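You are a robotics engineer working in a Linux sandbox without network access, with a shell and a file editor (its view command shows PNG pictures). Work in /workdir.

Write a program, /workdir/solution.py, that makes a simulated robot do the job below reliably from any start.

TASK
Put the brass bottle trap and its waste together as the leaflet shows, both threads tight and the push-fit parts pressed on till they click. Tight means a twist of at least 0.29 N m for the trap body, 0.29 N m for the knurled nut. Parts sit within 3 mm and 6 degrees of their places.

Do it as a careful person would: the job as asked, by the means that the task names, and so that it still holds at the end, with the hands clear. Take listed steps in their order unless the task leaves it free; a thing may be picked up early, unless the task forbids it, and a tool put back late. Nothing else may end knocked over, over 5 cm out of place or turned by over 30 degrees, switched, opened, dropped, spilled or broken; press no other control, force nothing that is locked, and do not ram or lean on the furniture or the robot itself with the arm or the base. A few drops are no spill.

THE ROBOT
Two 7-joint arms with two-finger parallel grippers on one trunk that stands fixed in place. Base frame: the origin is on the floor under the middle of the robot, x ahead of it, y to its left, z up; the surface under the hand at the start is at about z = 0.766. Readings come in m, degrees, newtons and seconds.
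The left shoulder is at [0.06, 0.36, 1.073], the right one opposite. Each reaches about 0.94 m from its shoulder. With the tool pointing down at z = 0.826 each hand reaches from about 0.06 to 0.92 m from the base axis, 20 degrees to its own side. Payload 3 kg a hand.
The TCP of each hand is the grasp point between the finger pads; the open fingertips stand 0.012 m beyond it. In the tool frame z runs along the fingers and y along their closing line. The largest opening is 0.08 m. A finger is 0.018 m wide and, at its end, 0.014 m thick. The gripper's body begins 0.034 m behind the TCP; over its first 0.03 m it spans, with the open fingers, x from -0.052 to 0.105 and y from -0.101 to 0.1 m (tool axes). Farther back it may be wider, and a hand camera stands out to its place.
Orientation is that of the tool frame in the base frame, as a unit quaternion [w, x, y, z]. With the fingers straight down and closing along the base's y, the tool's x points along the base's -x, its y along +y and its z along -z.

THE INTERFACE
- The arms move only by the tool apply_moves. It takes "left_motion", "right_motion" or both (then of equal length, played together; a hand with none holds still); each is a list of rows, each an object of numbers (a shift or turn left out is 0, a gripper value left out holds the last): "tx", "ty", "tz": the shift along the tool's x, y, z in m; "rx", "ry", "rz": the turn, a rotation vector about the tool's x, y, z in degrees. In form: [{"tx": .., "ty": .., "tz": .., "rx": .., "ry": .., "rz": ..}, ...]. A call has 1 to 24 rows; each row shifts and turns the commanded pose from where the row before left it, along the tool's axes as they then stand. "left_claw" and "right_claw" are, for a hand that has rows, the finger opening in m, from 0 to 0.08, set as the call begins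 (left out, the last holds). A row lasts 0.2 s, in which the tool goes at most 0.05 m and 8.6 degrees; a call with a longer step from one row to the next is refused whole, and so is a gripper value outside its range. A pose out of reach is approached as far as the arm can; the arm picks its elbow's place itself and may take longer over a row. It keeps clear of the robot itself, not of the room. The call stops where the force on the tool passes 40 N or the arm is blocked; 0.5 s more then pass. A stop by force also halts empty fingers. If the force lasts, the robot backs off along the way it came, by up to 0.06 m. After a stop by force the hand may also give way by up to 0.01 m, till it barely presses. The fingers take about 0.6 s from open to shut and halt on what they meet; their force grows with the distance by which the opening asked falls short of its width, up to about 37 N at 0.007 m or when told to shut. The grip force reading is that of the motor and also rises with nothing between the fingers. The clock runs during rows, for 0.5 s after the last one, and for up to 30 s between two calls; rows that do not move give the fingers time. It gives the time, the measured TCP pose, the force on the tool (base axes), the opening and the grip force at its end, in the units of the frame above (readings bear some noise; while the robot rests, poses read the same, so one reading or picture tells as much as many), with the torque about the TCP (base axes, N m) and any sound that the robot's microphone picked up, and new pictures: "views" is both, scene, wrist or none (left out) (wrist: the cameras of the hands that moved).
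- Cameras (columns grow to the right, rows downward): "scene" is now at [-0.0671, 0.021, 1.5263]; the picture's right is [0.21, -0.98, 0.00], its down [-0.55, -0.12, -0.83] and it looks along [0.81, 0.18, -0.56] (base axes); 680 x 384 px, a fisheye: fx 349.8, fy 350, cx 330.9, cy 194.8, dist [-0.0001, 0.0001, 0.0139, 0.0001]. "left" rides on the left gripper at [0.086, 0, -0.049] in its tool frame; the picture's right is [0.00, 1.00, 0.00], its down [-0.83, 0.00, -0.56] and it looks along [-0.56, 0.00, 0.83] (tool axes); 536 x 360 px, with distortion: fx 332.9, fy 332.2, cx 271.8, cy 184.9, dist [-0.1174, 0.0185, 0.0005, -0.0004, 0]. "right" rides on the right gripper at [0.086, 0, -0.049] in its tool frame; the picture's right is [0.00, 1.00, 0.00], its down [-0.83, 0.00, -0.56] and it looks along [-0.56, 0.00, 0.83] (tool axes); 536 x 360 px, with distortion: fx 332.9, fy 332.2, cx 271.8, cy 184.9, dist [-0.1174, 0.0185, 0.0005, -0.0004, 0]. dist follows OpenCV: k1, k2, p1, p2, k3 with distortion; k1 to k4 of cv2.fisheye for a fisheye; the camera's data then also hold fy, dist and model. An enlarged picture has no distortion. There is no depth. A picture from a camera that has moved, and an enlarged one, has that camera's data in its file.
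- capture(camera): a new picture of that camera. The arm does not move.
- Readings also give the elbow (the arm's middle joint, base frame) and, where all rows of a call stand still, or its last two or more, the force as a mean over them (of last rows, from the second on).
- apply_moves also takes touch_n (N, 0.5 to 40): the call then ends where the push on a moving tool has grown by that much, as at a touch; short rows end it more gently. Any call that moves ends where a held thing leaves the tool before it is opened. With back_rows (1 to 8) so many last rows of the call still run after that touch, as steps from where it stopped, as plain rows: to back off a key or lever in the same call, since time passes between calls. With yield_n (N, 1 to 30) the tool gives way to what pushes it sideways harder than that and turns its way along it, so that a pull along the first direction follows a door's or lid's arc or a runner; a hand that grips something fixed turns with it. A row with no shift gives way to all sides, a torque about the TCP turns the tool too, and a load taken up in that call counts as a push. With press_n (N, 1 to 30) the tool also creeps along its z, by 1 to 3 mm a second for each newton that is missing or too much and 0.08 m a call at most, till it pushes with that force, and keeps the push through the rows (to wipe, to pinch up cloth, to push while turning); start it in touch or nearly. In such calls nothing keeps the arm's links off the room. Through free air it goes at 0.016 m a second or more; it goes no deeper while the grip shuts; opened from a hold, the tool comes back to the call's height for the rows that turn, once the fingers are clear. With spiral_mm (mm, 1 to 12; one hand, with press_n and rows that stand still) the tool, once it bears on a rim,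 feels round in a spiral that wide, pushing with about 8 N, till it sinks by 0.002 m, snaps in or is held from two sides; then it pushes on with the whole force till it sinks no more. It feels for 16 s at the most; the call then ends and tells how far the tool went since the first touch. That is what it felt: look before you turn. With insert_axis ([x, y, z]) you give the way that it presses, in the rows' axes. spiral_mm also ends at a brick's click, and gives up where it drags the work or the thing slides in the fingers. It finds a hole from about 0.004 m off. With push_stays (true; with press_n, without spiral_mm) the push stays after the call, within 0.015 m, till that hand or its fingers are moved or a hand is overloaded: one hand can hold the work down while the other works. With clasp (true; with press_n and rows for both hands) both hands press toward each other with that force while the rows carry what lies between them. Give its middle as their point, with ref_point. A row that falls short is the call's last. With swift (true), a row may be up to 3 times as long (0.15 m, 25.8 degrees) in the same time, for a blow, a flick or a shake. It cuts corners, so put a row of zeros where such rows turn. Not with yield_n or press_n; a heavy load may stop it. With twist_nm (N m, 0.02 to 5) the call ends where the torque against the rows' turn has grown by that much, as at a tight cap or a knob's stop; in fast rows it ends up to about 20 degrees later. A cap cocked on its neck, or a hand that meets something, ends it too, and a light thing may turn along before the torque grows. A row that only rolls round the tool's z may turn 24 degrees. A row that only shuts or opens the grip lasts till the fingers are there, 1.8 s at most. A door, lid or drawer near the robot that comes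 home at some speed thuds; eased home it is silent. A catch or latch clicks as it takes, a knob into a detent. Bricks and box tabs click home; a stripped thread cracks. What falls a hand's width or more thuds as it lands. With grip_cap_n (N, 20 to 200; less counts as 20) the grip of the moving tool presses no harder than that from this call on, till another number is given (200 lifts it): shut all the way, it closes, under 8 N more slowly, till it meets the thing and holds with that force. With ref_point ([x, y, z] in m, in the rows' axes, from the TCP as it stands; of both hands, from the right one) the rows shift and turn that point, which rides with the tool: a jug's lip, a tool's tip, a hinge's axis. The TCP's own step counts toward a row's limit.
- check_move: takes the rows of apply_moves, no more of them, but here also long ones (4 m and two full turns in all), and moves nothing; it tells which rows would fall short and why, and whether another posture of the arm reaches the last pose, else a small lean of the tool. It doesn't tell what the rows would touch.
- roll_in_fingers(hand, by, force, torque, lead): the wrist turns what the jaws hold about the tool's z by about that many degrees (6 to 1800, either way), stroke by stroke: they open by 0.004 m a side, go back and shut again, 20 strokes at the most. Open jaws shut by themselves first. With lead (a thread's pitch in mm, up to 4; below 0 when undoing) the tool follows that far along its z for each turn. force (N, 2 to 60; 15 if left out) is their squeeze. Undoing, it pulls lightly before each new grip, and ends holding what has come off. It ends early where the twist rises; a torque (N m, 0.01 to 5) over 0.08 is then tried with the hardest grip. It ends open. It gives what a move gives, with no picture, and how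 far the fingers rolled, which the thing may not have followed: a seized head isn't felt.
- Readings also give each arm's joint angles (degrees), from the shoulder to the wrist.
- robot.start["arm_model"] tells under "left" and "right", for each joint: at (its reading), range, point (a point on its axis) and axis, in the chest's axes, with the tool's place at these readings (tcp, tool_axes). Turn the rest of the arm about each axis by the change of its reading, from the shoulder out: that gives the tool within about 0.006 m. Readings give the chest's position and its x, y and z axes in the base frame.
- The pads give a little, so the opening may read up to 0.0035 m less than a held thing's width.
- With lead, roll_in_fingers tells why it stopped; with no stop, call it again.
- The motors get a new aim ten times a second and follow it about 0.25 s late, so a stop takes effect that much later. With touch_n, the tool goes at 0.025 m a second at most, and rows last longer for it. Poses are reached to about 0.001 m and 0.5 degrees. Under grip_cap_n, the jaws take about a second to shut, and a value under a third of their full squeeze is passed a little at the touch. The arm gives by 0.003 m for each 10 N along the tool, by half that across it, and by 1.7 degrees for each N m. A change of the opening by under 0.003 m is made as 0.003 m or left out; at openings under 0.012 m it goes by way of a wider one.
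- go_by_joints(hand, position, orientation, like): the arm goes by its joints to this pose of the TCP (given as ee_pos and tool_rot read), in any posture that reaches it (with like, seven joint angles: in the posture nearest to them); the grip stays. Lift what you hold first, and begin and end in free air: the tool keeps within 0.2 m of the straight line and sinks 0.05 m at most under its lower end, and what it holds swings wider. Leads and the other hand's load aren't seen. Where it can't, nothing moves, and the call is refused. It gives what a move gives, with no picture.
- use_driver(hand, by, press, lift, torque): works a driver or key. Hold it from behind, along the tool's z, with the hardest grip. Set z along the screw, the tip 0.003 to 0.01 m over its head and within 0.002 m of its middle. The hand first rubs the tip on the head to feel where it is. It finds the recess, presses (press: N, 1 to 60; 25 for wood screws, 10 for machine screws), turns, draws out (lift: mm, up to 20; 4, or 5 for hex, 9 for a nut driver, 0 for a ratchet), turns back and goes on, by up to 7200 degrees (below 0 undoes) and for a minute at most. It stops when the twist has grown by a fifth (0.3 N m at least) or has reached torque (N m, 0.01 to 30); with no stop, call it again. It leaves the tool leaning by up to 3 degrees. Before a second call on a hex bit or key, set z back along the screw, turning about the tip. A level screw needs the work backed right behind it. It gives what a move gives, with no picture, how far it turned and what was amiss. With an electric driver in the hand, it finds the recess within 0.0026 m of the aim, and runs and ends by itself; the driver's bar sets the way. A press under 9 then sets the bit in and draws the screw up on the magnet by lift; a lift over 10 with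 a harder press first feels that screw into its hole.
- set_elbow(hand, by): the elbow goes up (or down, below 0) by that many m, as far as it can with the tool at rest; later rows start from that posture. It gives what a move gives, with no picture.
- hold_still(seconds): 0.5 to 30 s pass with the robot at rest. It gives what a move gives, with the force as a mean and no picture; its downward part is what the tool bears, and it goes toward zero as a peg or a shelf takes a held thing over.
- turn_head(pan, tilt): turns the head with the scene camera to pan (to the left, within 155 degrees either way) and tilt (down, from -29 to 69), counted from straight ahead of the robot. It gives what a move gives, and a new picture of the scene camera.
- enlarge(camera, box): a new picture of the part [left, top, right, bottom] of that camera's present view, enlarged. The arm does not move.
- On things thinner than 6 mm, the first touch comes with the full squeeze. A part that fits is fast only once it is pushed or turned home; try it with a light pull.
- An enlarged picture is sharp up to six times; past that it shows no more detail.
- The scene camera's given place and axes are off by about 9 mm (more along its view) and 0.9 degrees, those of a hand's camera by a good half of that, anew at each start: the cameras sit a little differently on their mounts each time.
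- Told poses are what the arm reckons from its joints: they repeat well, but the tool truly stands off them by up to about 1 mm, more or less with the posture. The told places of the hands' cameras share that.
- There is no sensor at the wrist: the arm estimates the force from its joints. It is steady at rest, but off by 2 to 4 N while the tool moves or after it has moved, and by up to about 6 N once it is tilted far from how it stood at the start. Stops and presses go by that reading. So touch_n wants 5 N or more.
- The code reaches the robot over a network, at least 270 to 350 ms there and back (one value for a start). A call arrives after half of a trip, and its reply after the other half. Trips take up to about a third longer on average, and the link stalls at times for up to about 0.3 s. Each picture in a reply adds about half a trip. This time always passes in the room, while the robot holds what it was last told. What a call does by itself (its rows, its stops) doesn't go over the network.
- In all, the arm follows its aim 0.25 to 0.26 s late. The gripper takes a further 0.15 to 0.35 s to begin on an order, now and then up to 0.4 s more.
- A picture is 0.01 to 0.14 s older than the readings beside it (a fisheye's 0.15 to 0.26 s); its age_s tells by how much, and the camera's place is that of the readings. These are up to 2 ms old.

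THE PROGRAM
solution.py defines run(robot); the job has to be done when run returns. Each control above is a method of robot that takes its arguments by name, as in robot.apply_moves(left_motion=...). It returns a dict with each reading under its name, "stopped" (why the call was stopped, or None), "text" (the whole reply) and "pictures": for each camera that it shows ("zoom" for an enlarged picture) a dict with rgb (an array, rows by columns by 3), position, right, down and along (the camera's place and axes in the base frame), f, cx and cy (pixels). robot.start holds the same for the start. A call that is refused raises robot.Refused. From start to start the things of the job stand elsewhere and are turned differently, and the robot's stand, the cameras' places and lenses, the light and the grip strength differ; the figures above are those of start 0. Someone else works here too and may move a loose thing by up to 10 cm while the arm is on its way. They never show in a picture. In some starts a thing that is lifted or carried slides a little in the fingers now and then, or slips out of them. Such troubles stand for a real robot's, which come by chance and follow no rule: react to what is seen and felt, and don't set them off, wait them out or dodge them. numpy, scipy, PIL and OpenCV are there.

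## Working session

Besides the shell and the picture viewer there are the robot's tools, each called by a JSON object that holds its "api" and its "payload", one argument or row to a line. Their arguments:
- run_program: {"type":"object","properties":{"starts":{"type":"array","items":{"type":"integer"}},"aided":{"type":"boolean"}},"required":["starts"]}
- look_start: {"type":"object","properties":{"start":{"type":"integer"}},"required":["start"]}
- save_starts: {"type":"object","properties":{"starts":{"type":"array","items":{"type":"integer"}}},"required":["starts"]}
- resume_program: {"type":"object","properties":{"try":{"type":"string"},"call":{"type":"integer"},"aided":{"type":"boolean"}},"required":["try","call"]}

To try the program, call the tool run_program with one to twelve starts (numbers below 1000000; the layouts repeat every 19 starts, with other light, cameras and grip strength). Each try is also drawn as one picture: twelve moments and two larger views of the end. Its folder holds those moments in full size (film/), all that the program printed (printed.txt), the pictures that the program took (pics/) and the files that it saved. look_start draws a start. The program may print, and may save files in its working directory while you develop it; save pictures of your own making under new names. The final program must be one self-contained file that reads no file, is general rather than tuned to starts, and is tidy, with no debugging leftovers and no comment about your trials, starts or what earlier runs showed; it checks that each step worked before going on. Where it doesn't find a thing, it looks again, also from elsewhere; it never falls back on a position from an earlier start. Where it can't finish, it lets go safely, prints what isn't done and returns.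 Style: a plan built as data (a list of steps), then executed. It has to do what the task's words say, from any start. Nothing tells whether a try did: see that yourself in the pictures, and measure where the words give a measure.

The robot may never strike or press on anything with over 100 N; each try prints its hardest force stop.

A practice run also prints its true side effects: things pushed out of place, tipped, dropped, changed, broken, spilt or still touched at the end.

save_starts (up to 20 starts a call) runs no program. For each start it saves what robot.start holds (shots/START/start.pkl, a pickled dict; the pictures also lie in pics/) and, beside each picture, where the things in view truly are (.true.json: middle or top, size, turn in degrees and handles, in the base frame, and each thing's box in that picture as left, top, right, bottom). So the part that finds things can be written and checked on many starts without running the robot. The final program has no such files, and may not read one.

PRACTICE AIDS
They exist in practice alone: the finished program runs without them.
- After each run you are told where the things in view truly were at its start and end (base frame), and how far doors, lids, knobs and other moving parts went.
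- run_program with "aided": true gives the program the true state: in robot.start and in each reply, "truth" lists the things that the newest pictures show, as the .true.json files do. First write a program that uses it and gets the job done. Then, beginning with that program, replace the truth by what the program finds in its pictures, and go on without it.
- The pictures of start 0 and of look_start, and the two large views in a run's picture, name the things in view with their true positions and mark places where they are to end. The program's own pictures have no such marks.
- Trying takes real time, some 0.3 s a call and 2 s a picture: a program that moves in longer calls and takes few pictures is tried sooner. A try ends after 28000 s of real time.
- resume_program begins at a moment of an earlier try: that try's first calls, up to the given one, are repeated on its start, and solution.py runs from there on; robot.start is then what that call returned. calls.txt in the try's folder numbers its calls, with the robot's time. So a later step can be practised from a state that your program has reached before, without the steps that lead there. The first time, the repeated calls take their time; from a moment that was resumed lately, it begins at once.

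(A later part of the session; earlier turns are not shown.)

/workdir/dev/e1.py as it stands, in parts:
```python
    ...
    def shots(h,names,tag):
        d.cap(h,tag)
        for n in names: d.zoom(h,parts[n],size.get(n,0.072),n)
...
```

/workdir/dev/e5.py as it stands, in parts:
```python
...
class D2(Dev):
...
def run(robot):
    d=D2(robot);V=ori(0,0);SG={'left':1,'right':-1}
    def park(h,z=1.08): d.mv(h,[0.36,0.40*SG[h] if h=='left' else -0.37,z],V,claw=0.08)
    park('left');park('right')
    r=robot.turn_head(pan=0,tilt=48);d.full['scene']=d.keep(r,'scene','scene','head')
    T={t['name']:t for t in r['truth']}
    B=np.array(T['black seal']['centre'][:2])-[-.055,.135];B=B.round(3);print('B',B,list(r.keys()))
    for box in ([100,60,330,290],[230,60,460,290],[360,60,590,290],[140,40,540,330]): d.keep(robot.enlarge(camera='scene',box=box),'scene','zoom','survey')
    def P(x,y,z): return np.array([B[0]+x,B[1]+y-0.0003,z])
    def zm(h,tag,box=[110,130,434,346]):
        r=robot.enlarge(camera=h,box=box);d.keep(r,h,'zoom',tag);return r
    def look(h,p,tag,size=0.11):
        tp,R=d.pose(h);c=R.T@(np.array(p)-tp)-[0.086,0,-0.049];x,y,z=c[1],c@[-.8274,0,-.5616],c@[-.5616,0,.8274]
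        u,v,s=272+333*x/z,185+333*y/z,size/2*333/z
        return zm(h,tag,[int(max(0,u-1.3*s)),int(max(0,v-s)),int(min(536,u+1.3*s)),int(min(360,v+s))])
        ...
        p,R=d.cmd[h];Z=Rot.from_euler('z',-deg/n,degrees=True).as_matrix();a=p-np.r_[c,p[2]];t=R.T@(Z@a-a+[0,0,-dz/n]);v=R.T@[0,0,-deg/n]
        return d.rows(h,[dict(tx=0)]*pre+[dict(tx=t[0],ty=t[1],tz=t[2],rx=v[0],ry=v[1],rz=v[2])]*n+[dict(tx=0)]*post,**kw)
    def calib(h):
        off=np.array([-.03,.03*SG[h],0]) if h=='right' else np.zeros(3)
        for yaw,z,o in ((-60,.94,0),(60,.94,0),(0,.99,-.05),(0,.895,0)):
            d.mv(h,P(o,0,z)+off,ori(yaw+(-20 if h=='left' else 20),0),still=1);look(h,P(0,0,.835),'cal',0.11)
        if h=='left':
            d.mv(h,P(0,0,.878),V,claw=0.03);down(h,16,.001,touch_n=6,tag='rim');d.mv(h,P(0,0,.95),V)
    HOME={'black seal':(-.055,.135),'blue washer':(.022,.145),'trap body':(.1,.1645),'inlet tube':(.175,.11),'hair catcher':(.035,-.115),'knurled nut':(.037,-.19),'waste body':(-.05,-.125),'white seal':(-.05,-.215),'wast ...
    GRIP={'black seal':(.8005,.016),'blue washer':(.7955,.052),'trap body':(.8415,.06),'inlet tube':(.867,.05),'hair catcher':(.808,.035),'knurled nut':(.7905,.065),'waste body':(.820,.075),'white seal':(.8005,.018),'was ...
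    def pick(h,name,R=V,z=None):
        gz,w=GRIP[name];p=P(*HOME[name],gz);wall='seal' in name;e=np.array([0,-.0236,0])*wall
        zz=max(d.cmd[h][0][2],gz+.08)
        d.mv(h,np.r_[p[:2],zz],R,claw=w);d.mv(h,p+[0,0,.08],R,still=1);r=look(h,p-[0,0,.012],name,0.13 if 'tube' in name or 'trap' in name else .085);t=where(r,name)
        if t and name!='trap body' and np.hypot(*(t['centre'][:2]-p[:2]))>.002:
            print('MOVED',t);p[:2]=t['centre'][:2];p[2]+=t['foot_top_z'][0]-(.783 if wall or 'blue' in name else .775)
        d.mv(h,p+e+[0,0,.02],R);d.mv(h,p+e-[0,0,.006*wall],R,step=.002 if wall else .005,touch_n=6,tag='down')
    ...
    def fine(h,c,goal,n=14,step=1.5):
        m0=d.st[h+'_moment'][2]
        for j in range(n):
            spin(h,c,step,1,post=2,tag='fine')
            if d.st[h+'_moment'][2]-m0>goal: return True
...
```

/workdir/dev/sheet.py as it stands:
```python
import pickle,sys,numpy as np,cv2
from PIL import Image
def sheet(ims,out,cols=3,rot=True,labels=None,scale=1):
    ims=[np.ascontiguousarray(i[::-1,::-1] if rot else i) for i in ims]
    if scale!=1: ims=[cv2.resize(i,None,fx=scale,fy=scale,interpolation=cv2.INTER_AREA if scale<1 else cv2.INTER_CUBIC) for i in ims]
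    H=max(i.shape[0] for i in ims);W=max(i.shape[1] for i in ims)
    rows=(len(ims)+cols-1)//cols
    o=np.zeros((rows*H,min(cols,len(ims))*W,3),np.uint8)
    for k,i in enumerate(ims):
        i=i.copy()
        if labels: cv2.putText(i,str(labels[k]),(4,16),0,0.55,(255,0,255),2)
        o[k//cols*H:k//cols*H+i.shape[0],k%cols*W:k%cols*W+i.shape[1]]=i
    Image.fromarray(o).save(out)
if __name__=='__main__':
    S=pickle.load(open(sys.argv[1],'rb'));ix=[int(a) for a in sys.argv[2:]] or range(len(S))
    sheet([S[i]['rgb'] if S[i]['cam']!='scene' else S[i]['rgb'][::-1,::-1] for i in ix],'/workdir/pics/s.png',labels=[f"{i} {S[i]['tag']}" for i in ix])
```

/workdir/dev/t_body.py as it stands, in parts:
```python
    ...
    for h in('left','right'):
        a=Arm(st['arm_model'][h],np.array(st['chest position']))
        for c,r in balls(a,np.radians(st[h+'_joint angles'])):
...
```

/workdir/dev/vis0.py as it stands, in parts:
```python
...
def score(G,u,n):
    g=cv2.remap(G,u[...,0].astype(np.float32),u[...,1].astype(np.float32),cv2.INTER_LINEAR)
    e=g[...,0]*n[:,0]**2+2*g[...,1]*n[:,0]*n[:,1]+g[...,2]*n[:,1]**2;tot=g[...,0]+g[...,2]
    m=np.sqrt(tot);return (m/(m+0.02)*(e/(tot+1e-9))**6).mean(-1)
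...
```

View /workdir/pics/s.png

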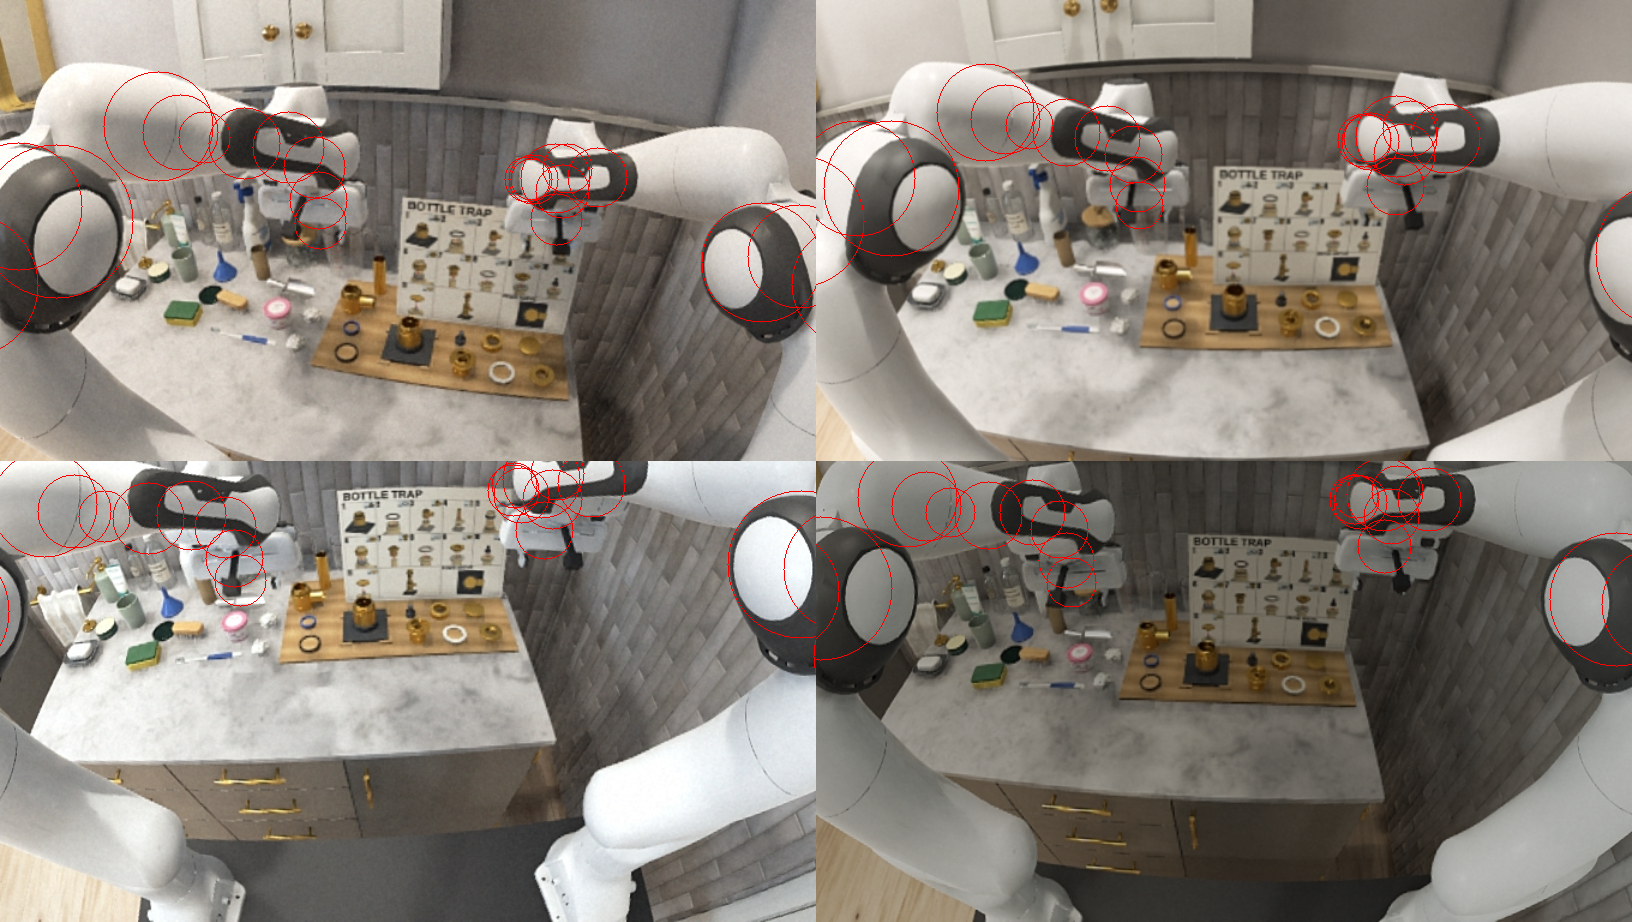

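```bash
mkdir -p /workdir/src; cd /workdir
cat > src/a_head.py <<'E'
"""Put the brass bottle trap and its waste together as the leaflet shows.

The job is the list PLAN at the end of this file. Every part is found by fitting its
outline to the camera pictures, and every arm pose is checked for reach and clearance
before the arm goes there. Lengths are in m unless marked mm, angles are in degrees,
and a pose is a 4 x 4 matrix in the base frame.
"""
import itertools
from dataclasses import dataclass

import cv2
import numpy as np
from scipy.optimize import least_squares
from scipy.spatial.transform import Rotation

MM = 0.001
X, Y, Z = np.eye(3)


class Trouble(Exception):
    """A step did not work; it may be tried again."""


# ---------------------------------------------------------------- poses

def shift(offset):
    pose = np.eye(4)
    pose[:3, 3] = offset
    return pose


def turn(rotation, about=(0, 0, 0)):
    """The turn by a rotation vector about a point."""
    pose = np.eye(4)
    pose[:3, :3] = Rotation.from_rotvec(rotation, degrees=True).as_matrix()
    pose[:3, 3] = about - pose[:3, :3] @ about
    return pose


def apply(pose, points):
    return points @ pose[:3, :3].T + pose[:3, 3]


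def inverse(pose):
    return np.linalg.inv(pose)


def unit(vector):
    return vector / np.linalg.norm(vector, axis=-1, keepdims=True)


def rotation_of(pose):
    return Rotation.from_matrix(pose[:3, :3]).as_rotvec(degrees=True)


def lean_of(pose):
    return np.degrees(np.arccos(np.clip(pose[2, 2], -1, 1)))


def heading_of(vector):
    return np.degrees(np.arctan2(vector[1], vector[0]))


def wrapped(angle):
    return (angle + 180) % 360 - 180


def tool_pose(position, yaw=0.0, tilt=0.0):
    """Fingers down and the camera behind them; a tilt swings the fingers forward."""
    return shift(position) @ turn(Z * yaw) @ turn(Y * (180 - tilt))


E
cat > src/b_parts.py <<'E'
# ---------------------------------------------------------------- the parts

class Turned:
    """A round solid, from its section: (radius, height[, chamfer]) in mm, anticlockwise."""

    def __init__(self, section, lines=()):
        corners = np.array([corner[:2] for corner in section], float)
        points = []
        for i, corner in enumerate(corners):
            back, on = corners[i - 1] - corner, corners[(i + 1) % len(corners)] - corner
            chamfer = section[i][2] if len(section[i]) > 2 else 0.5
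            if chamfer and corner[0] and back[0] * on[1] < back[1] * on[0]:
                points += [corner + chamfer * unit(back), corner + chamfer * unit(on)]
            else:
                points.append(corner)
        points = np.array(points)
        self.section = points * MM
        self.circles = [c * MM for c in np.array([*points, *lines]) if c[0]]
        self.radius, self.height = self.section.max(axis=0)
        mask = np.zeros((1300, 400), np.uint8)
        cv2.fillPoly(mask, [np.round(points * 10 + [0, 100]).astype(np.int32)], 1)
        self.mask = cv2.erode(mask, np.ones((3, 3))).astype(bool)

    def holds(self, points):
        across = np.minimum(np.hypot(points[..., 0], points[..., 1]) * 1e4 + 0.5, 399)
        up = np.clip(points[..., 2] * 1e4 + 100.5, 0, 1299)
        return self.mask[up.astype(int), across.astype(int)]

    def edges(self, eye, step):
        """Points on the circles and on the flanks seen from eye, with their tangents."""
        points, tangents = [], []
        for radius, height in self.circles:
            angle = np.arange(0, 2 * np.pi, step / radius)
            ring = np.c_[np.cos(angle), np.sin(angle), 0 * angle]
            points.append(radius * ring + Z * height)
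            tangents.append(np.cross(Z, ring))
        for (radius, low), (other, high) in zip(self.section, np.roll(self.section, -1, axis=0)):
            if radius == other and high > low + step and np.hypot(*eye[:2]) > radius > 0:
                heights = np.arange(low + step / 2, high, step / 2)[:, None]
                for side in (1, -1):
                    angle = np.arctan2(eye[1], eye[0]) + side * np.arccos(radius / np.hypot(*eye[:2]))
                    points.append(radius * (np.cos(angle) * X + np.sin(angle) * Y) + heights * Z)
                    tangents.append(np.ones_like(heights) * Z)
        return np.vstack(points), np.vstack(tangents)


class Plate:
    """A square plate, from its half width and its thickness in mm."""

    def __init__(self, half, height):
        self.half, self.height, self.radius = half * MM, height * MM, half * MM * 2 ** 0.5

    def holds(self, points):
        return (abs(points[..., :2]).max(axis=-1) < self.half) & (points[..., 2] < self.height - MM / 5)

    def edges(self, eye, step):
        along = np.arange(-self.half, self.half, step)[:, None]
        sides = ((X, Y), (-X, Y), (Y, X), (-Y, X))
        return (np.vstack([self.half * out + along * way + self.height * Z for out, way in sides]),
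                np.vstack([np.ones_like(along) * way for _, way in sides]))


@dataclass(eq=False)
class Part:
    """A part of the kit. Its frame has the origin in its foot and z along its axis."""
    name: str
    shape: Turned
    colour: str
    face: tuple             # radius and height of a circle on a face that shows the colour, mm
    seat: float = 0         # height of its foot in the finished trap, over the board, mm
    pinch: float = 0        # height at which the fingers take it, mm
    width: float = 0        # its width there, mm
    tips: float = 0         # height under which the fingertips may not reach, mm
    wall: float = 0         # for a soft ring, which is taken by its wall: the wall's radius, mm
    pedestal: float = 0     # height of the pedestal it is laid out on, mm
    rests: tuple = ()       # leans at which it can come to rest other than upright
    extra: tuple = ()       # a piece that is not round about its axis: shape and pose

    def solids(self, pose):
        return [(self.shape, pose)] + ([(self.extra[0], pose @ self.extra[1])] if self.extra else [])

    def middle(self, pose):
        return apply(pose, Z * self.shape.height / 2)

    def resting(self, lean, heading):
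        """Its pose when it lies on the plane z = 0 with its middle over the origin."""
        pose = turn(Z * heading) @ turn(Y * lean) @ shift(-Z * self.shape.height / 2)
        return shift(-Z * self.lowest(pose)) @ pose

    def lowest(self, pose):
        return pose[2, 3] + (self.shape.section @ [-np.hypot(*pose[:2, 2]), pose[2, 2]]).min()

    def highest(self, pose):
        return pose[2, 3] + (self.shape.section @ [np.hypot(*pose[:2, 2]), pose[2, 2]]).max()


def ring(inner, outer, height, mouth=0.9):
    return Turned([(inner, 0, mouth), (outer, 0), (outer, height), (inner, height)])


BOTTLE = Part(
    "bottle", Turned([(0, 12), (32, 12), (32, 29), (26.7, 29), (26.7, 66), (21.8, 66), (21.8, 83),
                      (18.7, 83, 1.1), (18.7, 20, 0), (0, 20)], lines=[(26.7, 62.5)]),
    "brass", (24, 66), extra=(Plate(55, 12), np.eye(4)))
BLACK_SEAL = Part("black seal", ring(22.3, 26.7, 5), "dark", (24.5, 5), seat=66,
                  pinch=4, width=4.9, tips=2.4, wall=23.6, pedestal=8)
BODY = Part(
    "trap body", Turned([(22.3, 0), (26.7, 0), (26.7, 52), (20.4, 52), (20.4, 66), (16.2, 66, 1.3),
                         (16.2, 12, 0), (22.3, 12)], lines=[(26.7, 13), (26.7, 48.5)]),
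    "brass", (23.5, 52), seat=71, pinch=61, width=40.8, tips=54.5,
    extra=(ring(13, 15.5, 36, 0.5), shift([0.0215, 0, 0.0315]) @ turn(Y * 90)))
TUBE = Part("inlet tube", Turned([(14.4, 0, 0), (15.7, 0), (15.7, 110), (14.4, 110, 0)]),
            "brass", (15.7, 70), seat=93, pinch=92, width=31.4, tips=70, rests=(90,))
WASHER = Part("blue washer", ring(16.2, 19.7, 7, 0.8), "blue", (18, 7), seat=137,
              pinch=4, width=39.4, tips=0.8, pedestal=8)
NUT = Part("knurled nut", Turned([(20.9, 0), (24.7, 0), (24.7, 19), (16.3, 19, 0.9), (16.3, 16, 0),
                                  (20.9, 16)]),
           "brass", (21, 19), seat=128, pinch=11, width=49.4, tips=3.5, rests=(90,))
WASTE = Part(
    "waste body", Turned([(16.2, 0), (19.3, 0), (19.3, 40), (28.7, 40), (28.7, 44), (19.6, 44),
                          (19.6, 50), (16.7, 50, 0.7), (16.7, 38), (9.7, 38), (9.7, 16, 0), (16.2, 16)],
                         lines=[(19.3, 16), (19.3, 18.5)]),
    "brass", (24, 44), seat=187, pinch=42, width=57.4, tips=28, rests=(77,))
WHITE_SEAL = Part("white seal", ring(20.1, 28.7, 6), "white", (24.5, 6), seat=231,
                  pinch=5, width=8.9, tips=3.4, wall=23.6, pedestal=8)
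FLANGE = Part(
    "flange", Turned([(13.7, 0), (16.4, 0), (16.4, 12), (28.7, 12), (28.7, 18, 1), (13.7, 18, 1)]),
    "brass", (21, 18), seat=225, pinch=15, width=57.4, tips=6, rests=(44,))
CATCHER = Part(
    "hair catcher", Turned([(0, 0), (13.2, 0), (13.2, 14), (11.5, 14, 0), (11.5, 2), (6, 2), (6, 36),
                            (0, 36)]),
    "dark", (3, 36), seat=225, pinch=31, width=12, tips=21, rests=(108,))
DOME = Part(
    "dome", Turned([(6.4, 0), (10.2, 0), (10.2, 10), (26.9, 10), (26.9, 14.5), (0, 17), (0, 10),
                    (6.4, 10)]),
    "brass", (14, 16), seat=251, pinch=12, width=53.8, tips=3, rests=(31,))


E
cat > src/c_vision.py <<'E'
# ---------------------------------------------------------------- seeing

BINS = 12


class View:
    """An enlarged picture, with the pose of its camera."""

    def __init__(self, picture, correction=np.eye(4)):
        self.rgb = picture["rgb"]
        self.told = camera_pose(picture)
        self.camera = self.told @ correction
        self.f = picture["f"]
        self.centre = np.array([picture["cx"], picture["cy"]])
        self.size = np.array(self.rgb.shape[1::-1])
        self.maps = {}

    @property
    def eye(self):
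        return self.camera[:3, 3]

    def project(self, points):
        local = apply(inverse(self.camera), points)
        return self.centre + self.f * local[..., :2] / np.maximum(local[..., 2:], MM)

    def shows(self, points):
        pixels = self.project(points)
        return ((pixels > 2) & (pixels < self.size - 3)).all(axis=-1)

    def edge_maps(self, blur):
        """For each edge direction, how clearly each pixel shows such an edge; stacked."""
        if blur not in self.maps:
            image = cv2.GaussianBlur(np.log(self.rgb.astype(np.float32) + 25), (0, 0), blur)
            gx, gy = cv2.Sobel(image, -1, 1, 0) / 8, cv2.Sobel(image, -1, 0, 1) / 8
            xx, xy, yy = (gx * gx).sum(2), (gx * gy).sum(2), (gy * gy).sum(2)
            energy = xx + yy + 1e-9
            weight = np.sqrt(energy) / (np.sqrt(energy) + 0.024 / blur ** 0.8)
            angles = np.arange(BINS) * np.pi / BINS
            self.maps[blur] = np.vstack([
                weight * cv2.pow((c * c * xx + 2 * c * s * xy + s * s * yy) / energy, 6)
                for c, s in np.c_[np.cos(angles), np.sin(angles)].astype(np.float32)])
        return self.maps[blur]

    def agreement(self, pixels, normals, blur):
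        """How well each of several outlines (rows of pixels) lies on edges, from 0 to 1."""
        layer = np.round(np.arctan2(normals[:, 1], normals[:, 0]) * BINS / np.pi) % BINS
        rows = np.clip(pixels[..., 1], 0, self.size[1] - 1) + (layer * self.size[1]).astype(np.float32)
        return np.concatenate([
            cv2.remap(self.edge_maps(blur), np.ascontiguousarray(pixels[i:i + 30000, :, 0]),
                      rows[i:i + 30000], cv2.INTER_LINEAR).mean(axis=1)
            for i in range(0, len(rows), 30000)])


def camera_pose(picture):
    pose = shift(picture["position"])
    axes = np.array([picture["right"], picture["down"], picture["along"]]).T
    pose[:3, :3] = Rotation.from_matrix(axes).as_matrix()
    return pose


def in_sight(view, points, solids):
    """Which of the points are in the picture and hidden by none of the solids."""
    seen = view.shows(points)
    for shape, pose in solids:
        local = apply(inverse(pose), points[seen]).astype(np.float32)
        ways = unit(apply(inverse(pose), view.eye) - local).astype(np.float32)
        nearest = ((Z * shape.height / 2 - local) * ways).sum(axis=1)
        bound = np.hypot(shape.radius, shape.height / 2)
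        first = np.maximum(nearest - bound, 0.5 * MM)[:, None]
        steps = (first + np.arange(0, 2 * bound, 0.6 * MM)).astype(np.float32)
        seen[seen] = ~shape.holds(local[:, None] + steps[..., None] * ways[:, None]).any(axis=1)
    return seen


def outline(view, part, pose, blockers, gap):
    """The part's visible edge points, about gap pixels apart, and their normals in the picture."""
    step = gap * np.linalg.norm(part.middle(pose) - view.eye) / view.f
    points, tangents = [], []
    for shape, place in part.solids(pose):
        local, ways = shape.edges(apply(inverse(place), view.eye), step)
        points.append(apply(place, local))
        tangents.append(ways @ place[:3, :3].T)
    points, tangents = np.vstack(points), np.vstack(tangents)
    seen = in_sight(view, points, part.solids(pose) + list(blockers))
    points, tangents = points[seen], tangents[seen]
    ways = view.project(points + 1e-4 * tangents) - view.project(points)
    return points, unit(ways[:, ::-1] * [-1, 1] + 1e-9)


def slide(way, span):
    """A freedom of a fit: a shift along a direction, by up to span either way."""
    return np.r_[way, 0, 0, 0], span


def swing(axis, span):
    """A freedom of a fit: a turn about an axis through the part's middle."""
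    return np.r_[0, 0, 0, axis], span


def level(span):
    return [slide(X, span), slide(Y, span)]


def search(view, part, pose, freedoms, blur, blockers=(), rounds=0):
    """The best pose on a grid over the freedoms, then refined in so many rounds; with its score."""
    points, normals = outline(view, part, pose, blockers, 3 + 1.5 * blur)
    if len(points) < 25:
        return 0.0, pose
    twists = np.array([twist for twist, _ in freedoms])
    middle = part.middle(pose)
    speeds = twists[:, None, :3] + np.cross(np.radians(twists[:, None, 3:]), points - middle)
    pixels = view.project(points)
    slopes = (view.project(points + 1e-5 * speeds) - pixels) / 1e-5
    steps = 0.9 * blur / np.sqrt(((slopes * normals).sum(axis=2) ** 2).mean(axis=1) + 1e-6)
    counts = [int(span / step + 0.5) for (_, span), step in zip(freedoms, steps)]
    grid = np.stack(np.meshgrid(*[np.arange(-n, n + 1) for n in counts]), -1).reshape(-1, len(counts))
    around = np.array(list(itertools.product((0, -1, 1), repeat=len(counts))))
    limits = np.array([span for _, span in freedoms]) + 2 * steps
    flat = slopes.reshape(len(counts), -1).astype(np.float32)
    best = np.zeros(len(counts))
    for _ in range(rounds + 1):
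        trials = np.clip(best + grid * steps, -limits, limits)
        moved = (trials.astype(np.float32) @ flat).reshape(len(trials), -1, 2) + pixels.astype(np.float32)
        scores = view.agreement(moved, normals, blur)
        if not grid[scores.argmax()].any() or grid is not around:
            steps = steps / 2
        best, grid = trials[scores.argmax()], around
    twist = best @ twists
    return float(scores.max()), shift(twist[:3]) @ turn(twist[3:], middle) @ pose


def fit(view, part, pose, freedoms, blockers=()):
    """Fit the part's outline to the picture, from coarse to fine. Gives the score and the pose."""
    scale = view.f * np.hypot(part.shape.radius, part.shape.height / 2) / np.linalg.norm(
        part.middle(pose) - view.eye)
    for blur in (4, 2) if scale > 80 else (2,) if scale > 40 else (1.2,):
        _, pose = search(view, part, pose, freedoms, blur, blockers, rounds=6)
        freedoms = [(twist, span / 6) for twist, span in freedoms]
    return search(view, part, pose, freedoms, 1.2, blockers, rounds=10)


def colour_of(view, part, pose, blockers=()):
    """The median colour of the part's face, and the median brightness of the whole picture."""
    angle = np.linspace(0, 2 * np.pi, 60)[:, None]
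    radius, height = np.array(part.face) * MM
    points = apply(pose, radius * (np.cos(angle) * X + np.sin(angle) * Y) + height * Z)
    points = points[in_sight(view, points, part.solids(pose) + list(blockers))]
    if not len(points):
        return None
    columns, rows = np.round(view.project(points)).astype(int).T
    return np.median(view.rgb[rows, columns], axis=0), np.median(view.rgb[::4, ::4, 0])


E
cat > dev/t_scan.py <<'E'
import sys,pickle,time
exec(''.join(open(f'/workdir/src/{f}.py').read() for f in('a_head','b_parts','c_vision')))
PARTS={'trap bottle':BOTTLE,'black seal':BLACK_SEAL,'trap body':BODY,'inlet tube':TUBE,'blue washer':WASHER,'knurled nut':NUT,'waste body':WASTE,'white seal':WHITE_SEAL,'waste flange':FLANGE,'hair catcher':CATCHER,'waste dome':DOME}
def draw(view,part,pose,im=None,blockers=(),col=(255,0,0)):
    im=view.rgb.copy() if im is None else im
    for q in view.project(outline(view,part,pose,blockers,4)[0]): cv2.circle(im,(int(q[0]*8),int(q[1]*8)),6,col,-1,cv2.LINE_AA,shift=3)
    return im
if __name__=='__main__':
  np.set_printoptions(precision=3,suppress=True,linewidth=200)
  for s in sys.argv[1:]:
    S=pickle.load(open(f'/workdir/runs/016_start{s}/shots.pkl','rb'));v=View(S[2]);T={t['name']:t for t in S[0]['truth']};print('start',s)
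    for n,part in PARTS.items():
        t0=time.time();hits=[]
        for x in np.arange(.35,1,.1):
            for y in np.arange(-.45,.5,.1):
                pose=shift([x,y,.775+part.pedestal*MM])@turn(Z*-90)
                if v.shows(part.middle(pose)): hits.append(search(v,part,pose,level(.05),1.2))
        hits.sort(key=lambda h:-h[0]);hits=[fit(v,part,p,level(.003)) for _,p in hits[:3]]
        c=np.array(T[n]['centre'][:2]) if n in T else np.zeros(2)
        print('%-13s'%n,' | '.join('%.2f %s %s'%(sc,((p[:2,3]-c)*1e3).round().astype(int),np.r_[colour_of(v,part,p)].astype(int)) for sc,p in hits),'%.1fs'%(time.time()-t0))
E
python dev/t_scan.py 10 5 9
```

```text
start 10Traceback (most recent call last):
  File "/workdir/dev/t_scan.py", line 17, in <module>
    if v.shows(part.middle(pose)): hits.append(search(v,part,pose,level(.05),1.2))
                                               ~~~~~~^^^^^^^^^^^^^^^^^^^^^^^^^^^^
  File "<string>", line 334, in search
  File "<string>", line 259, in agreement
cv2.error: OpenCV(4.12.0) /io/opencv/modules/imgproc/src/imgwarp.cpp:1821: error: (-215:Assertion failed) ((map1.type() == CV_32FC2 || map1.type() == CV_16SC2) && map2.empty()) || (map1.type() == CV_32FC1 && map2.type() == CV_32FC1) in function 'remap'
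```

```bash
cd /workdir; sed -i 's/rows = np.clip(pixels\[..., 1\], 0, self.size\[1\] - 1) + (layer \* self.size\[1\]).astype(np.float32)/height = len(self.rgb)\n        rows = np.clip(pixels[..., 1], 0, height - 1) + (layer * height).astype(np.float32)/' src/c_vision.py; python dev/t_scan.py 10 5 9
```

```text
start 10
trap bottle   0.62 [572  82] [116  77  26 166] | 0.36 [659 239] [132  85  38 166] | 0.34 [464 195] [136 105  70 166] 3.4s
black seal    0.81 [-8  6] [ 55  50  46 166] | 0.78 [  -9 -341] [214 204 189 166] | 0.53 [  22 -255] [139 102  45 166] 0.9s
trap body     0.60 [-5 22] [103  73  27 166] | 0.53 [ -95 -140] [128  90  31 166] | 0.45 [-208 -346] [104  79  53 166] 2.1s
inlet tube    0.70 [-8  5] [144 105  49 166] | 0.40 [ 139 -587] [105  94  86 166] | 0.47 [-153 -524] [ 64  56  50 166] 0.9s
blue washer   0.77 [-7  7] [ 69  98 155 166] | 0.77 [-7  7] [ 69  98 155 166] | 0.63 [ -90 -351] [146 114  81 166] 0.7s
knurled nut   0.65 [-15   9] [167 125  57 166] | 0.61 [-101  330] [ 71  56  50 166] | 0.57 [-108  -18] [213 203 188 166] 0.9s
waste body    0.58 [-44 255] [ 64  51  45 166] | 0.58 [-13   8] [140 103  45 166] | 0.54 [-42 -74] [215 205 191 166] 1.6s
white seal    0.85 [-15  10] [214 204 190 166] | 0.76 [-13 357] [ 54  49  45 166] | 0.58 [15 97] [144 104  43 166] 0.9s
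waste flange  0.69 [-17 100] [216 206 188 166] | 0.63 [-17  11] [134 101  47 166] | 0.59 [-20 443] [ 78  59  53 166] 0.8s
hair catcher  0.60 [-12   8] [ 94  89  85 166] | 0.60 [-12   7] [ 94  89  85 166] | 0.38 [-22 267] [ 78 103 120 166] 0.6s
waste dome    0.82 [-102  422] [194 150  99 166] | 0.80 [-102   75] [169 128  86 166] | 0.73 [-16  10] [138 103  45 166] 0.6s
start 5
trap bottle   0.61 [690   5] [134 102  38 191] | 0.61 [690   5] [134 101  39 191] | 0.34 [627 135] [208 173 121 191] 3.3s
black seal    0.79 [  9 -18] [ 59  54  49 191] | 0.75 [   9 -369] [242 242 231 191] | 0.54 [ 86 -10] [168 142  99 191] 0.9s
trap body     0.56 [12 -4] [114  89  37 191] | 0.51 [ -74 -168] [142 108  42 191] | 0.42 [-113 -349] [137  98  37 191] 1.9s
inlet tube    0.73 [ 12 -22] [161 128  64 191] | 0.45 [   0 -553] [ 87  83  79 191] | 0.49 [  52 -576] [ 95  89  84 191] 0.9s
blue washer   0.77 [ 10 -19] [ 83 119 176 191] | 0.63 [  22 -357] [181 145  78 191] | 0.61 [ -74 -379] [188 160 114 191] 0.7s
knurled nut   0.61 [-87 304] [ 70  67  63 191] | 0.62 [  4 -21] [180 143  69 191] | 0.57 [-91 -46] [236 233 222 191] 0.9s
waste body    0.56 [  4 -19] [153 121  55 191] | 0.56 [-34 234] [ 63  60  50 191] | 0.56 [-34 234] [ 64  60  50 191] 1.5s
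white seal    0.83 [  2 -19] [241 241 231 191] | 0.77 [  0 331] [ 51  50  48 191] | 0.54 [ 77 340] [131 120  95 191] 0.8s
waste flange  0.69 [-2 72] [237 233 221 191] | 0.61 [ -5 419] [ 83  72  67 191] | 0.60 [  0 -20] [143 114  56 191] 0.9s
hair catcher  0.60 [  6 -21] [105 104 103 191] | 0.40 [ -6 240] [164 132 120 191] | 0.33 [-88  40] [127 105  78 191] 0.7s
waste dome    0.82 [-85 396] [214 179 122 191] | 0.73 [-89  48] [195 156 104 191] | 0.69 [  3 -22] [146 115  52 191] 0.6s
start 9
trap bottle   0.54 [646  60] [ 86  63  23 107] | 0.33 [588 181] [115  91  61 107] | 0.33 [ 618 -113] [ 75  54  30 107] 3.2s
black seal    0.78 [-34 -19] [ 31  28  25 107] | 0.80 [ -24 -359] [147 143 131 107] | 0.80 [ -24 -359] [147 143 131 107] 0.9s
trap body     0.48 [-118 -162] [ 82  56  14 107] | 0.50 [-42  -4] [ 69  49  17 107] | 0.42 [-148 -340] [ 77  51  18 107] 2.2s
inlet tube    0.59 [-50 -19] [ 93  71  32 107] | 0.54 [  -6 -625] [ 65  61  55 107] | 0.48 [-173 -548] [ 45  41  35 107] 0.9s
blue washer   0.75 [-39 -20] [ 42  60  93 107] | 0.75 [-39 -20] [ 42  60  92 107] | 0.68 [-105 -368] [ 67  52  37 107] 0.7s
knurled nut   0.64 [-130  304] [ 40  35  28 107] | 0.64 [-36  -8] [116  89  38 107] | 0.60 [-123  -36] [144 141 129 107] 0.9s
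waste body    0.58 [-75 230] [ 47  33  24 107] | 0.53 [-33 -11] [102  76  31 107] | 0.51 [-63 -90] [145 141 129 107] 1.6s
white seal    0.84 [-31  -8] [146 143 130 107] | 0.84 [-31  -8] [146 143 130 107] | 0.75 [-41 330] [ 28  24  21 107] 0.9s
waste flange  0.68 [-34  82] [152 146 133 107] | 0.68 [-34  82] [152 146 133 107] | 0.56 [-48 416] [ 31  29  26 107] 0.9s
hair catcher  0.56 [-37 -11] [ 58  57  53 107] | 0.40 [-55 239] [ 83  69  62 107] | 0.40 [-55 239] [ 82  69  70 107] 0.8s
waste dome    0.87 [-119   57] [107  86  57 107] | 0.87 [-119   57] [107  86  57 107] | 0.76 [-132  394] [127 100  64 107] 0.6s
```

```bash
cd /workdir; cat >> src/c_vision.py <<'E'
def calibrate(sightings, guess):
    """A camera's error on its mount and the place of a point, from sightings of that point.

    A sighting is the told pose of the camera and where the point was seen in its frame.
    """
    def correction(unknowns):
        return shift(unknowns[:3] * MM) @ turn(unknowns[3:6])

    def misses(unknowns):
        point = guess + unknowns[6:] * MM
        rows = [unknowns[:3] / 30, unknowns[3:6] / 3]
        for told, seen in sightings:
            miss = (apply(inverse(told @ correction(unknowns)), point) - seen) / MM
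            rows.append(miss - 0.7 * unit(seen) * (miss @ unit(seen)))
        return np.concatenate(rows)

    result = least_squares(misses, np.zeros(9))
    return correction(result.x), guess + result.x[6:] * MM, abs(result.fun[6:]).max() * MM


E
cat > dev/t_cal.py <<'E'
from t_scan import *
from sheet import sheet
np.set_printoptions(precision=1,suppress=True,linewidth=200)
BB={0:(.583,.125),2:(.583,.125),1:(.583,.075),10:(.583,.075),3:(.583,-.025),5:(.683,.025),12:(.683,.125),7:(.583,.025),14:(.633,.075),9:(.683,.075)}
def sight(v,part,pose,span): return slide(unit(part.middle(pose)-v.eye),span)
def cal(pics,B,verbose=True):
    C=np.eye(4);pose=shift([*B,.775])@shift([.004,-.006,0])
    for span in (.02,.004):
        s=[];sc=[]
        for p in pics:
            v=View(p,C);a,f=fit(v,BOTTLE,pose,level(span)+[sight(v,BOTTLE,pose,span*.7)]);sc.append(a)
            s.append((v.told,apply(inverse(v.camera),apply(f,Z*.07))))
        C,pt,err=calibrate(s,apply(pose,Z*.07));pose=shift(pt-Z*.07)
        dz=.775-pose[2,3];pose[2,3]=.775;C=shift(v.told[:3,:3].T@(Z*dz))@C
    if verbose: print('cal',C[:3,3]*1e3,rotation_of(C).round(2).tolist(),'B',(pose[:2,3]-B)*1e3,'dz %.1f err %.2f'%(dz*1e3,err*1e3),np.round(sc,2).tolist())
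    return C
if __name__=='__main__':
  CAL={}
  for s in sys.argv[1:]:
    S=pickle.load(open(f'/workdir/runs/016_start{s}/shots.pkl','rb'));B=np.array(BB[int(s)]);print('start',s)
    for h in('left','right'):
        pics=[p for p in S if p['tag']=='cal' and p['cam']==h]
        if not pics: continue
        t0=time.time();C=CAL[int(s),h]=cal(pics,B)
        for p in S:
            if p['cam']==h and p['tag'] in PARTS:
                part=PARTS[p['tag']];t=[t for t in p['truth'] if t['name']==p['tag']][0];c=np.array(t['centre'][:2])+[0,.0155]*np.array(part is BODY)
                if t['tilt']>5: continue
                v=View(p,C);p0=shift([*c,.775+part.pedestal*MM])@turn(Z*-90)
                a,f=fit(v,part,shift([.003,.004,0])@p0,level(.015));b,g=fit(v,part,f,level(.002)+[sight(v,part,f,.006)])
                col=colour_of(v,part,f)
                print('  %-13s %.2f'%(p['tag'],a),(f-p0)[:2,3]*1e3,'free %.2f'%b,(g-p0)[:3,3]*1e3,'b/r %.2f g/r %.2f br %.2f'%(col[0][2]/col[0][0],col[0][1]/col[0][0],col[0][0]/col[1]))
  pickle.dump(CAL,open('/workdir/dev/cal16.pkl','wb'))
E
cd dev; time python t_cal.py 1 2 5 9 12 14 10 0 3 7
```

```text
start 1
cal [  0.8   2.  -16.1] [-0.36, -0.14, 0.27] B [-1.5  0.2] dz 14.9 err 0.55 [0.59, 0.6, 0.59, 0.58]
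  black seal    0.72 [-0.9  0.4] free 0.74 [-2.   0.3  2.2] b/r 0.78 g/r 0.89 br 0.23
  blue washer   0.73 [-0.8  0.4] free 0.77 [-2.5  0.3  3.1] b/r 2.78 g/r 1.67 br 0.26
  trap body     0.62 [-1.2  0.5] free 0.63 [-1.9  0.4  1.4] b/r 0.26 g/r 0.69 br 0.81
  inlet tube    0.72 [-1.1 -0.2] free 0.75 [ 1.5 -0.6 -2.4] b/r 0.25 g/r 0.65 br 1.17
cal [1.7 2.6 0.9] [-0.48, 0.58, -0.37] B [-0.3 -0.3] dz 0.7 err 0.38 [0.61, 0.6, 0.61, 0.56]
  knurled nut   0.67 [1. 0.] free 0.68 [0.5 0.1 0.8] b/r 0.29 g/r 0.71 br 1.09
  waste body    0.62 [ 0.9 -0.1] free 0.62 [ 0.8 -0.1  0.2] b/r 0.30 g/r 0.71 br 1.09
  white seal    0.82 [0.7 0.3] free 0.83 [0.4 0.3 0.6] b/r 0.81 g/r 0.92 br 1.34
  waste flange  0.68 [0.9 0.1] free 0.68 [0.8 0.2 0.2] b/r 0.30 g/r 0.71 br 1.01
  waste dome    0.69 [ 1.3 -0. ] free 0.73 [ 0.8 -0.   1. ] b/r 0.29 g/r 0.71 br 0.97
start 2
cal [-3.  -0.5 -0.4] [0.42, 0.4, 0.04] B [0.8 0.4] dz 0.4 err 0.38 [0.59, 0.57, 0.58, 0.57]
  black seal    0.76 [1.2 0.5] free 0.77 [0.9 0.5 0.6] b/r 0.89 g/r 0.90 br 0.26
  blue washer   0.76 [1.1 0.4] free 0.77 [-0.2  0.3  2.4] b/r 2.99 g/r 1.68 br 0.29
  trap body     0.59 [1.3 0.7] free 0.59 [0.7 0.7 0.8] b/r 0.27 g/r 0.70 br 0.83
cal [ 5.4 -1.8  5.1] [0.0, -0.42, -0.57] B [-0.2 -0.9] dz -4.5 err 0.33 [0.63, 0.59, 0.61, 0.54]
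  knurled nut   0.67 [ 1.  -0.5] free 0.67 [ 0.8 -0.5  0.2] b/r 0.36 g/r 0.78 br 1.14
  waste body    0.58 [ 1.1 -0.1] free 0.58 [ 1.  -0.1  0.2] b/r 0.35 g/r 0.78 br 1.06
  white seal    0.80 [ 0.9 -0.5] free 0.81 [ 0.6 -0.4  0.5] b/r 0.91 g/r 0.98 br 1.45
  waste flange  0.66 [ 1.1 -0.5] free 0.66 [ 1.1 -0.5 -0. ] b/r 0.35 g/r 0.78 br 1.01
  hair catcher  0.61 [ 0.8 -0.4] free 0.61 [ 1.9 -0.5 -1.7] b/r 0.99 g/r 1.00 br 0.49
  waste dome    0.68 [ 1.3 -0.4] free 0.70 [ 0.8 -0.4  0.8] b/r 0.34 g/r 0.77 br 0.96
start 5
cal [ 4.6  5.3 15.7] [-0.35, -0.0, 0.18] B [-0.1 -0.4] dz -9.3 err 0.73 [0.57, 0.58, 0.59, 0.57]
  black seal    0.74 [ 0.1 -0.4] free 0.75 [-0.  -0.3  0.2] b/r 0.90 g/r 0.96 br 0.24
  blue washer   0.75 [ 0.2 -0.2] free 0.77 [-0.6 -0.2  1.7] b/r 3.18 g/r 1.75 br 0.28
  trap body     0.62 [0.5 0.3] free 0.62 [0.2 0.3 0.5] b/r 0.28 g/r 0.73 br 0.88
  inlet tube    0.72 [ 0.8 -0.9] free 0.72 [ 2.5 -1.  -2.7] b/r 0.28 g/r 0.67 br 1.14
cal [ 8.5  5.2 -9.6] [0.21, 0.1, -0.15] B [-1.3  0.9] dz 10.4 err 0.45 [0.6, 0.61, 0.62, 0.57]
  knurled nut   0.68 [-0.   1.7] free 0.68 [-0.4  1.8  0.7] b/r 0.34 g/r 0.77 br 1.14
  waste body    0.60 [-0.3  1.5] free 0.60 [-0.5  1.5  0.4] b/r 0.34 g/r 0.76 br 1.04
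  white seal    0.83 [-0.3  1.6] free 0.84 [-0.6  1.6  0.7] b/r 0.85 g/r 0.96 br 1.34
  waste flange  0.66 [0.1 1.5] free 0.66 [0.1 1.5 0.2] b/r 0.34 g/r 0.77 br 0.94
  hair catcher  0.64 [0.1 1.5] free 0.63 [ 0.5  1.5 -1. ] b/r 0.95 g/r 1.00 br 0.49
  waste dome    0.70 [0.1 1.6] free 0.72 [-0.4  1.6  1. ] b/r 0.34 g/r 0.76 br 0.98
start 9
cal [-0.3  0.5 -7.1] [0.17, 0.02, -0.25] B [ 1.2 -0.1] dz 6.4 err 0.55 [0.61, 0.6, 0.62, 0.61]
  black seal    0.69 [ 1.6 -0.1] free 0.71 [ 1.  -0.2  1.1] b/r 0.90 g/r 0.97 br 0.24
  blue washer   0.71 [ 1.7 -0.3] free 0.76 [-0.1 -0.3  3.4] b/r 2.84 g/r 1.66 br 0.30
  trap body     0.63 [1.7 0.1] free 0.64 [1.2 0.2 1.2] b/r 0.28 g/r 0.73 br 0.98
  inlet tube    0.74 [ 2.5 -0.9] free 0.76 [ 3.8 -1.1 -2.1] b/r 0.30 g/r 0.69 br 1.10
cal [-1.2  5.3 -3.2] [-0.3, 0.14, -0.24] B [-1.8  0.6] dz 6.5 err 0.48 [0.6, 0.6, 0.61, 0.56]
  knurled nut   0.68 [-0.2  1.4] free 0.68 [-0.2  1.3  0.1] b/r 0.33 g/r 0.76 br 1.25
  waste body    0.61 [-0.4  1.2] free 0.61 [-0.3  1.2 -0.3] b/r 0.34 g/r 0.77 br 1.14
  white seal    0.82 [-0.5  1.4] free 0.83 [-0.6  1.4  0.2] b/r 0.85 g/r 0.95 br 1.39
  waste flange  0.66 [-0.1  1.3] free 0.67 [ 0.1  1.3 -0.3] b/r 0.35 g/r 0.77 br 1.09
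  hair catcher  0.64 [-0.3  1.4] free 0.65 [ 0.2  1.4 -0.8] b/r 0.94 g/r 0.98 br 0.53
  waste dome    0.72 [0.2 1.3] free 0.73 [-0.1  1.3  0.6] b/r 0.34 g/r 0.76 br 1.06
start 12
cal [-4.8  1.3 -4.6] [0.18, -0.12, -0.1] B [1.3 0.1] dz 4.3 err 0.50 [0.58, 0.6, 0.59, 0.58]
  black seal    0.74 [ 1.6 -0. ] free 0.75 [0.8 0.1 1.2] b/r 1.01 g/r 0.99 br 0.22
  blue washer   0.74 [1.9 0.1] free 0.79 [-0.  -0.1  3.5] b/r 3.17 g/r 1.76 br 0.27
  trap body     0.58 [2.3 0.1] free 0.59 [0.6 0.4 2. ] b/r 0.29 g/r 0.74 br 0.90
  inlet tube    0.73 [ 3.  -0.2] free 0.73 [ 4.7 -0.3 -2.6] b/r 0.32 g/r 0.75 br 1.01
cal [-3.9  1.6 -8.6] [0.25, 0.11, 0.02] B [-0.4  0.3] dz 7.7 err 0.35 [0.6, 0.63, 0.61, 0.56]
  knurled nut   0.69 [0.9 1. ] free 0.69 [ 0.9  1.  -0. ] b/r 0.37 g/r 0.78 br 1.13
  waste body    0.61 [0.8 0.9] free 0.61 [0.7 0.9 0.2] b/r 0.36 g/r 0.77 br 1.05
  white seal    0.84 [0.6 1. ] free 0.84 [0.5 1.  0.2] b/r 0.89 g/r 0.96 br 1.45
  waste flange  0.65 [1.1 1.2] free 0.65 [ 1.4  1.2 -0.6] b/r 0.38 g/r 0.77 br 0.99
  hair catcher  0.64 [0.8 1.2] free 0.65 [ 1.7  1.2 -1.7] b/r 1.03 g/r 1.03 br 0.50
  waste dome    0.72 [1.3 1. ] free 0.72 [1.1 1.  0.5] b/r 0.36 g/r 0.77 br 0.97
start 14
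cal [ 0.5 -0.5  2.8] [0.2, 0.35, -1.0] B [-0.5  0.8] dz -3.6 err 0.53 [0.57, 0.57, 0.58, 0.58]
  black seal    0.73 [0.1 1.2] free 0.74 [-0.3  1.1  0.7] b/r 0.88 g/r 0.90 br 0.18
  blue washer   0.74 [0.2 0.9] free 0.78 [-1.3  0.9  2.7] b/r 3.10 g/r 1.71 br 0.22
  trap body     0.61 [0.8 1.2] free 0.62 [-0.   1.5  0.8] b/r 0.26 g/r 0.70 br 0.82
  inlet tube    0.74 [0.9 0.7] free 0.76 [ 2.7  0.4 -2.4] b/r 0.27 g/r 0.66 br 1.12
cal [ 2.3 -3.1 10.6] [-0.08, -0.01, -0.0] B [-0.6  1.1] dz -11.2 err 0.39 [0.58, 0.59, 0.6, 0.54]
  knurled nut   0.65 [0.8 1.7] free 0.65 [0.6 1.7 0.3] b/r 0.32 g/r 0.75 br 1.10
  waste body    0.57 [0.8 1.5] free 0.57 [0.7 1.5 0.1] b/r 0.32 g/r 0.75 br 1.05
  white seal    0.82 [0.5 1.8] free 0.82 [0.4 1.8 0.2] b/r 0.84 g/r 0.96 br 1.30
  waste flange  0.63 [1.2 1.2] free 0.63 [ 1.2  1.2 -0.1] b/r 0.33 g/r 0.76 br 0.96
  hair catcher  0.61 [0.7 1.5] free 0.62 [ 1.3  1.5 -1. ] b/r 0.90 g/r 0.97 br 0.44
  waste dome    0.67 [1.5 1.5] free 0.69 [1.1 1.5 0.7] b/r 0.32 g/r 0.75 br 0.92
start 10
cal [ 3.7  1.7 -1.5] [0.23, 0.36, -0.37] B [-0.1 -1. ] dz 2.1 err 0.73 [0.6, 0.61, 0.62, 0.61]
  black seal    0.75 [ 0.3 -0.5] free 0.76 [-0.  -0.5  0.6] b/r 0.92 g/r 0.97 br 0.22
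  trap body     0.64 [ 1.  -0.7] free 0.65 [ 0.3 -0.5  1.1] b/r 0.26 g/r 0.71 br 0.88
  inlet tube    0.75 [ 1.8 -1.9] free 0.78 [ 4.9 -3.1 -1.7] b/r 0.30 g/r 0.70 br 1.46
  blue washer   0.77 [-1.3 -1.6] free 0.78 [-1.9 -1.5  1.2] b/r 3.21 g/r 1.76 br 0.24
start 0
cal [-0.6 -3.2 -1.6] [-0.54, -0.13, -0.36] B [1.  1.1] dz 0.4 err 0.56 [0.6, 0.59, 0.61, 0.59]
  black seal    0.76 [1.8 1.4] free 0.76 [0.8 1.5 1.2] b/r 0.91 g/r 0.94 br 0.24
  trap body     0.59 [2.2 1.2] free 0.60 [1.  1.7 1.6] b/r 0.24 g/r 0.70 br 0.82
start 3
cal [0.3 2.  2.5] [0.39, -0.05, -0.68] B [1.  1.2] dz -0.7 err 0.67 [0.55, 0.58, 0.57, 0.57]
  black seal    0.70 [1.4 1.3] free 0.71 [ 1.5  1.3 -0.1] b/r 0.83 g/r 0.94 br 0.21
  trap body     0.60 [2.1 1.6] free 0.60 [ 2.   1.6 -0.2] b/r 0.26 g/r 0.73 br 0.80
  inlet tube    0.73 [2.3 0.3] free 0.74 [ 5.  -0.6 -1.7] b/r 0.27 g/r 0.67 br 1.62
  blue washer   0.74 [1.4 1.7] free 0.75 [0.8 1.7 1.2] b/r 3.07 g/r 1.79 br 0.23
start 7
cal [ 1.7 -2.7  2.2] [0.33, 0.48, 0.1] B [-2.  -0.3] dz -4.1 err 0.55 [0.56, 0.58, 0.57, 0.58]
  black seal    0.70 [-1.3 -0.1] free 0.70 [-1.7 -0.   0.7] b/r 0.90 g/r 0.93 br 0.24
  trap body     0.63 [-1.7  0.4] free 0.63 [-2.1  0.4  0.9] b/r 0.28 g/r 0.70 br 0.88
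  inlet tube    0.70 [-1.9 -0.3] free 0.74 [ 2.6 -2.1 -2.4] b/r 0.32 g/r 0.71 br 1.39
real	1m9.281s
user	1m11.392s
sys	0m1.747s
```

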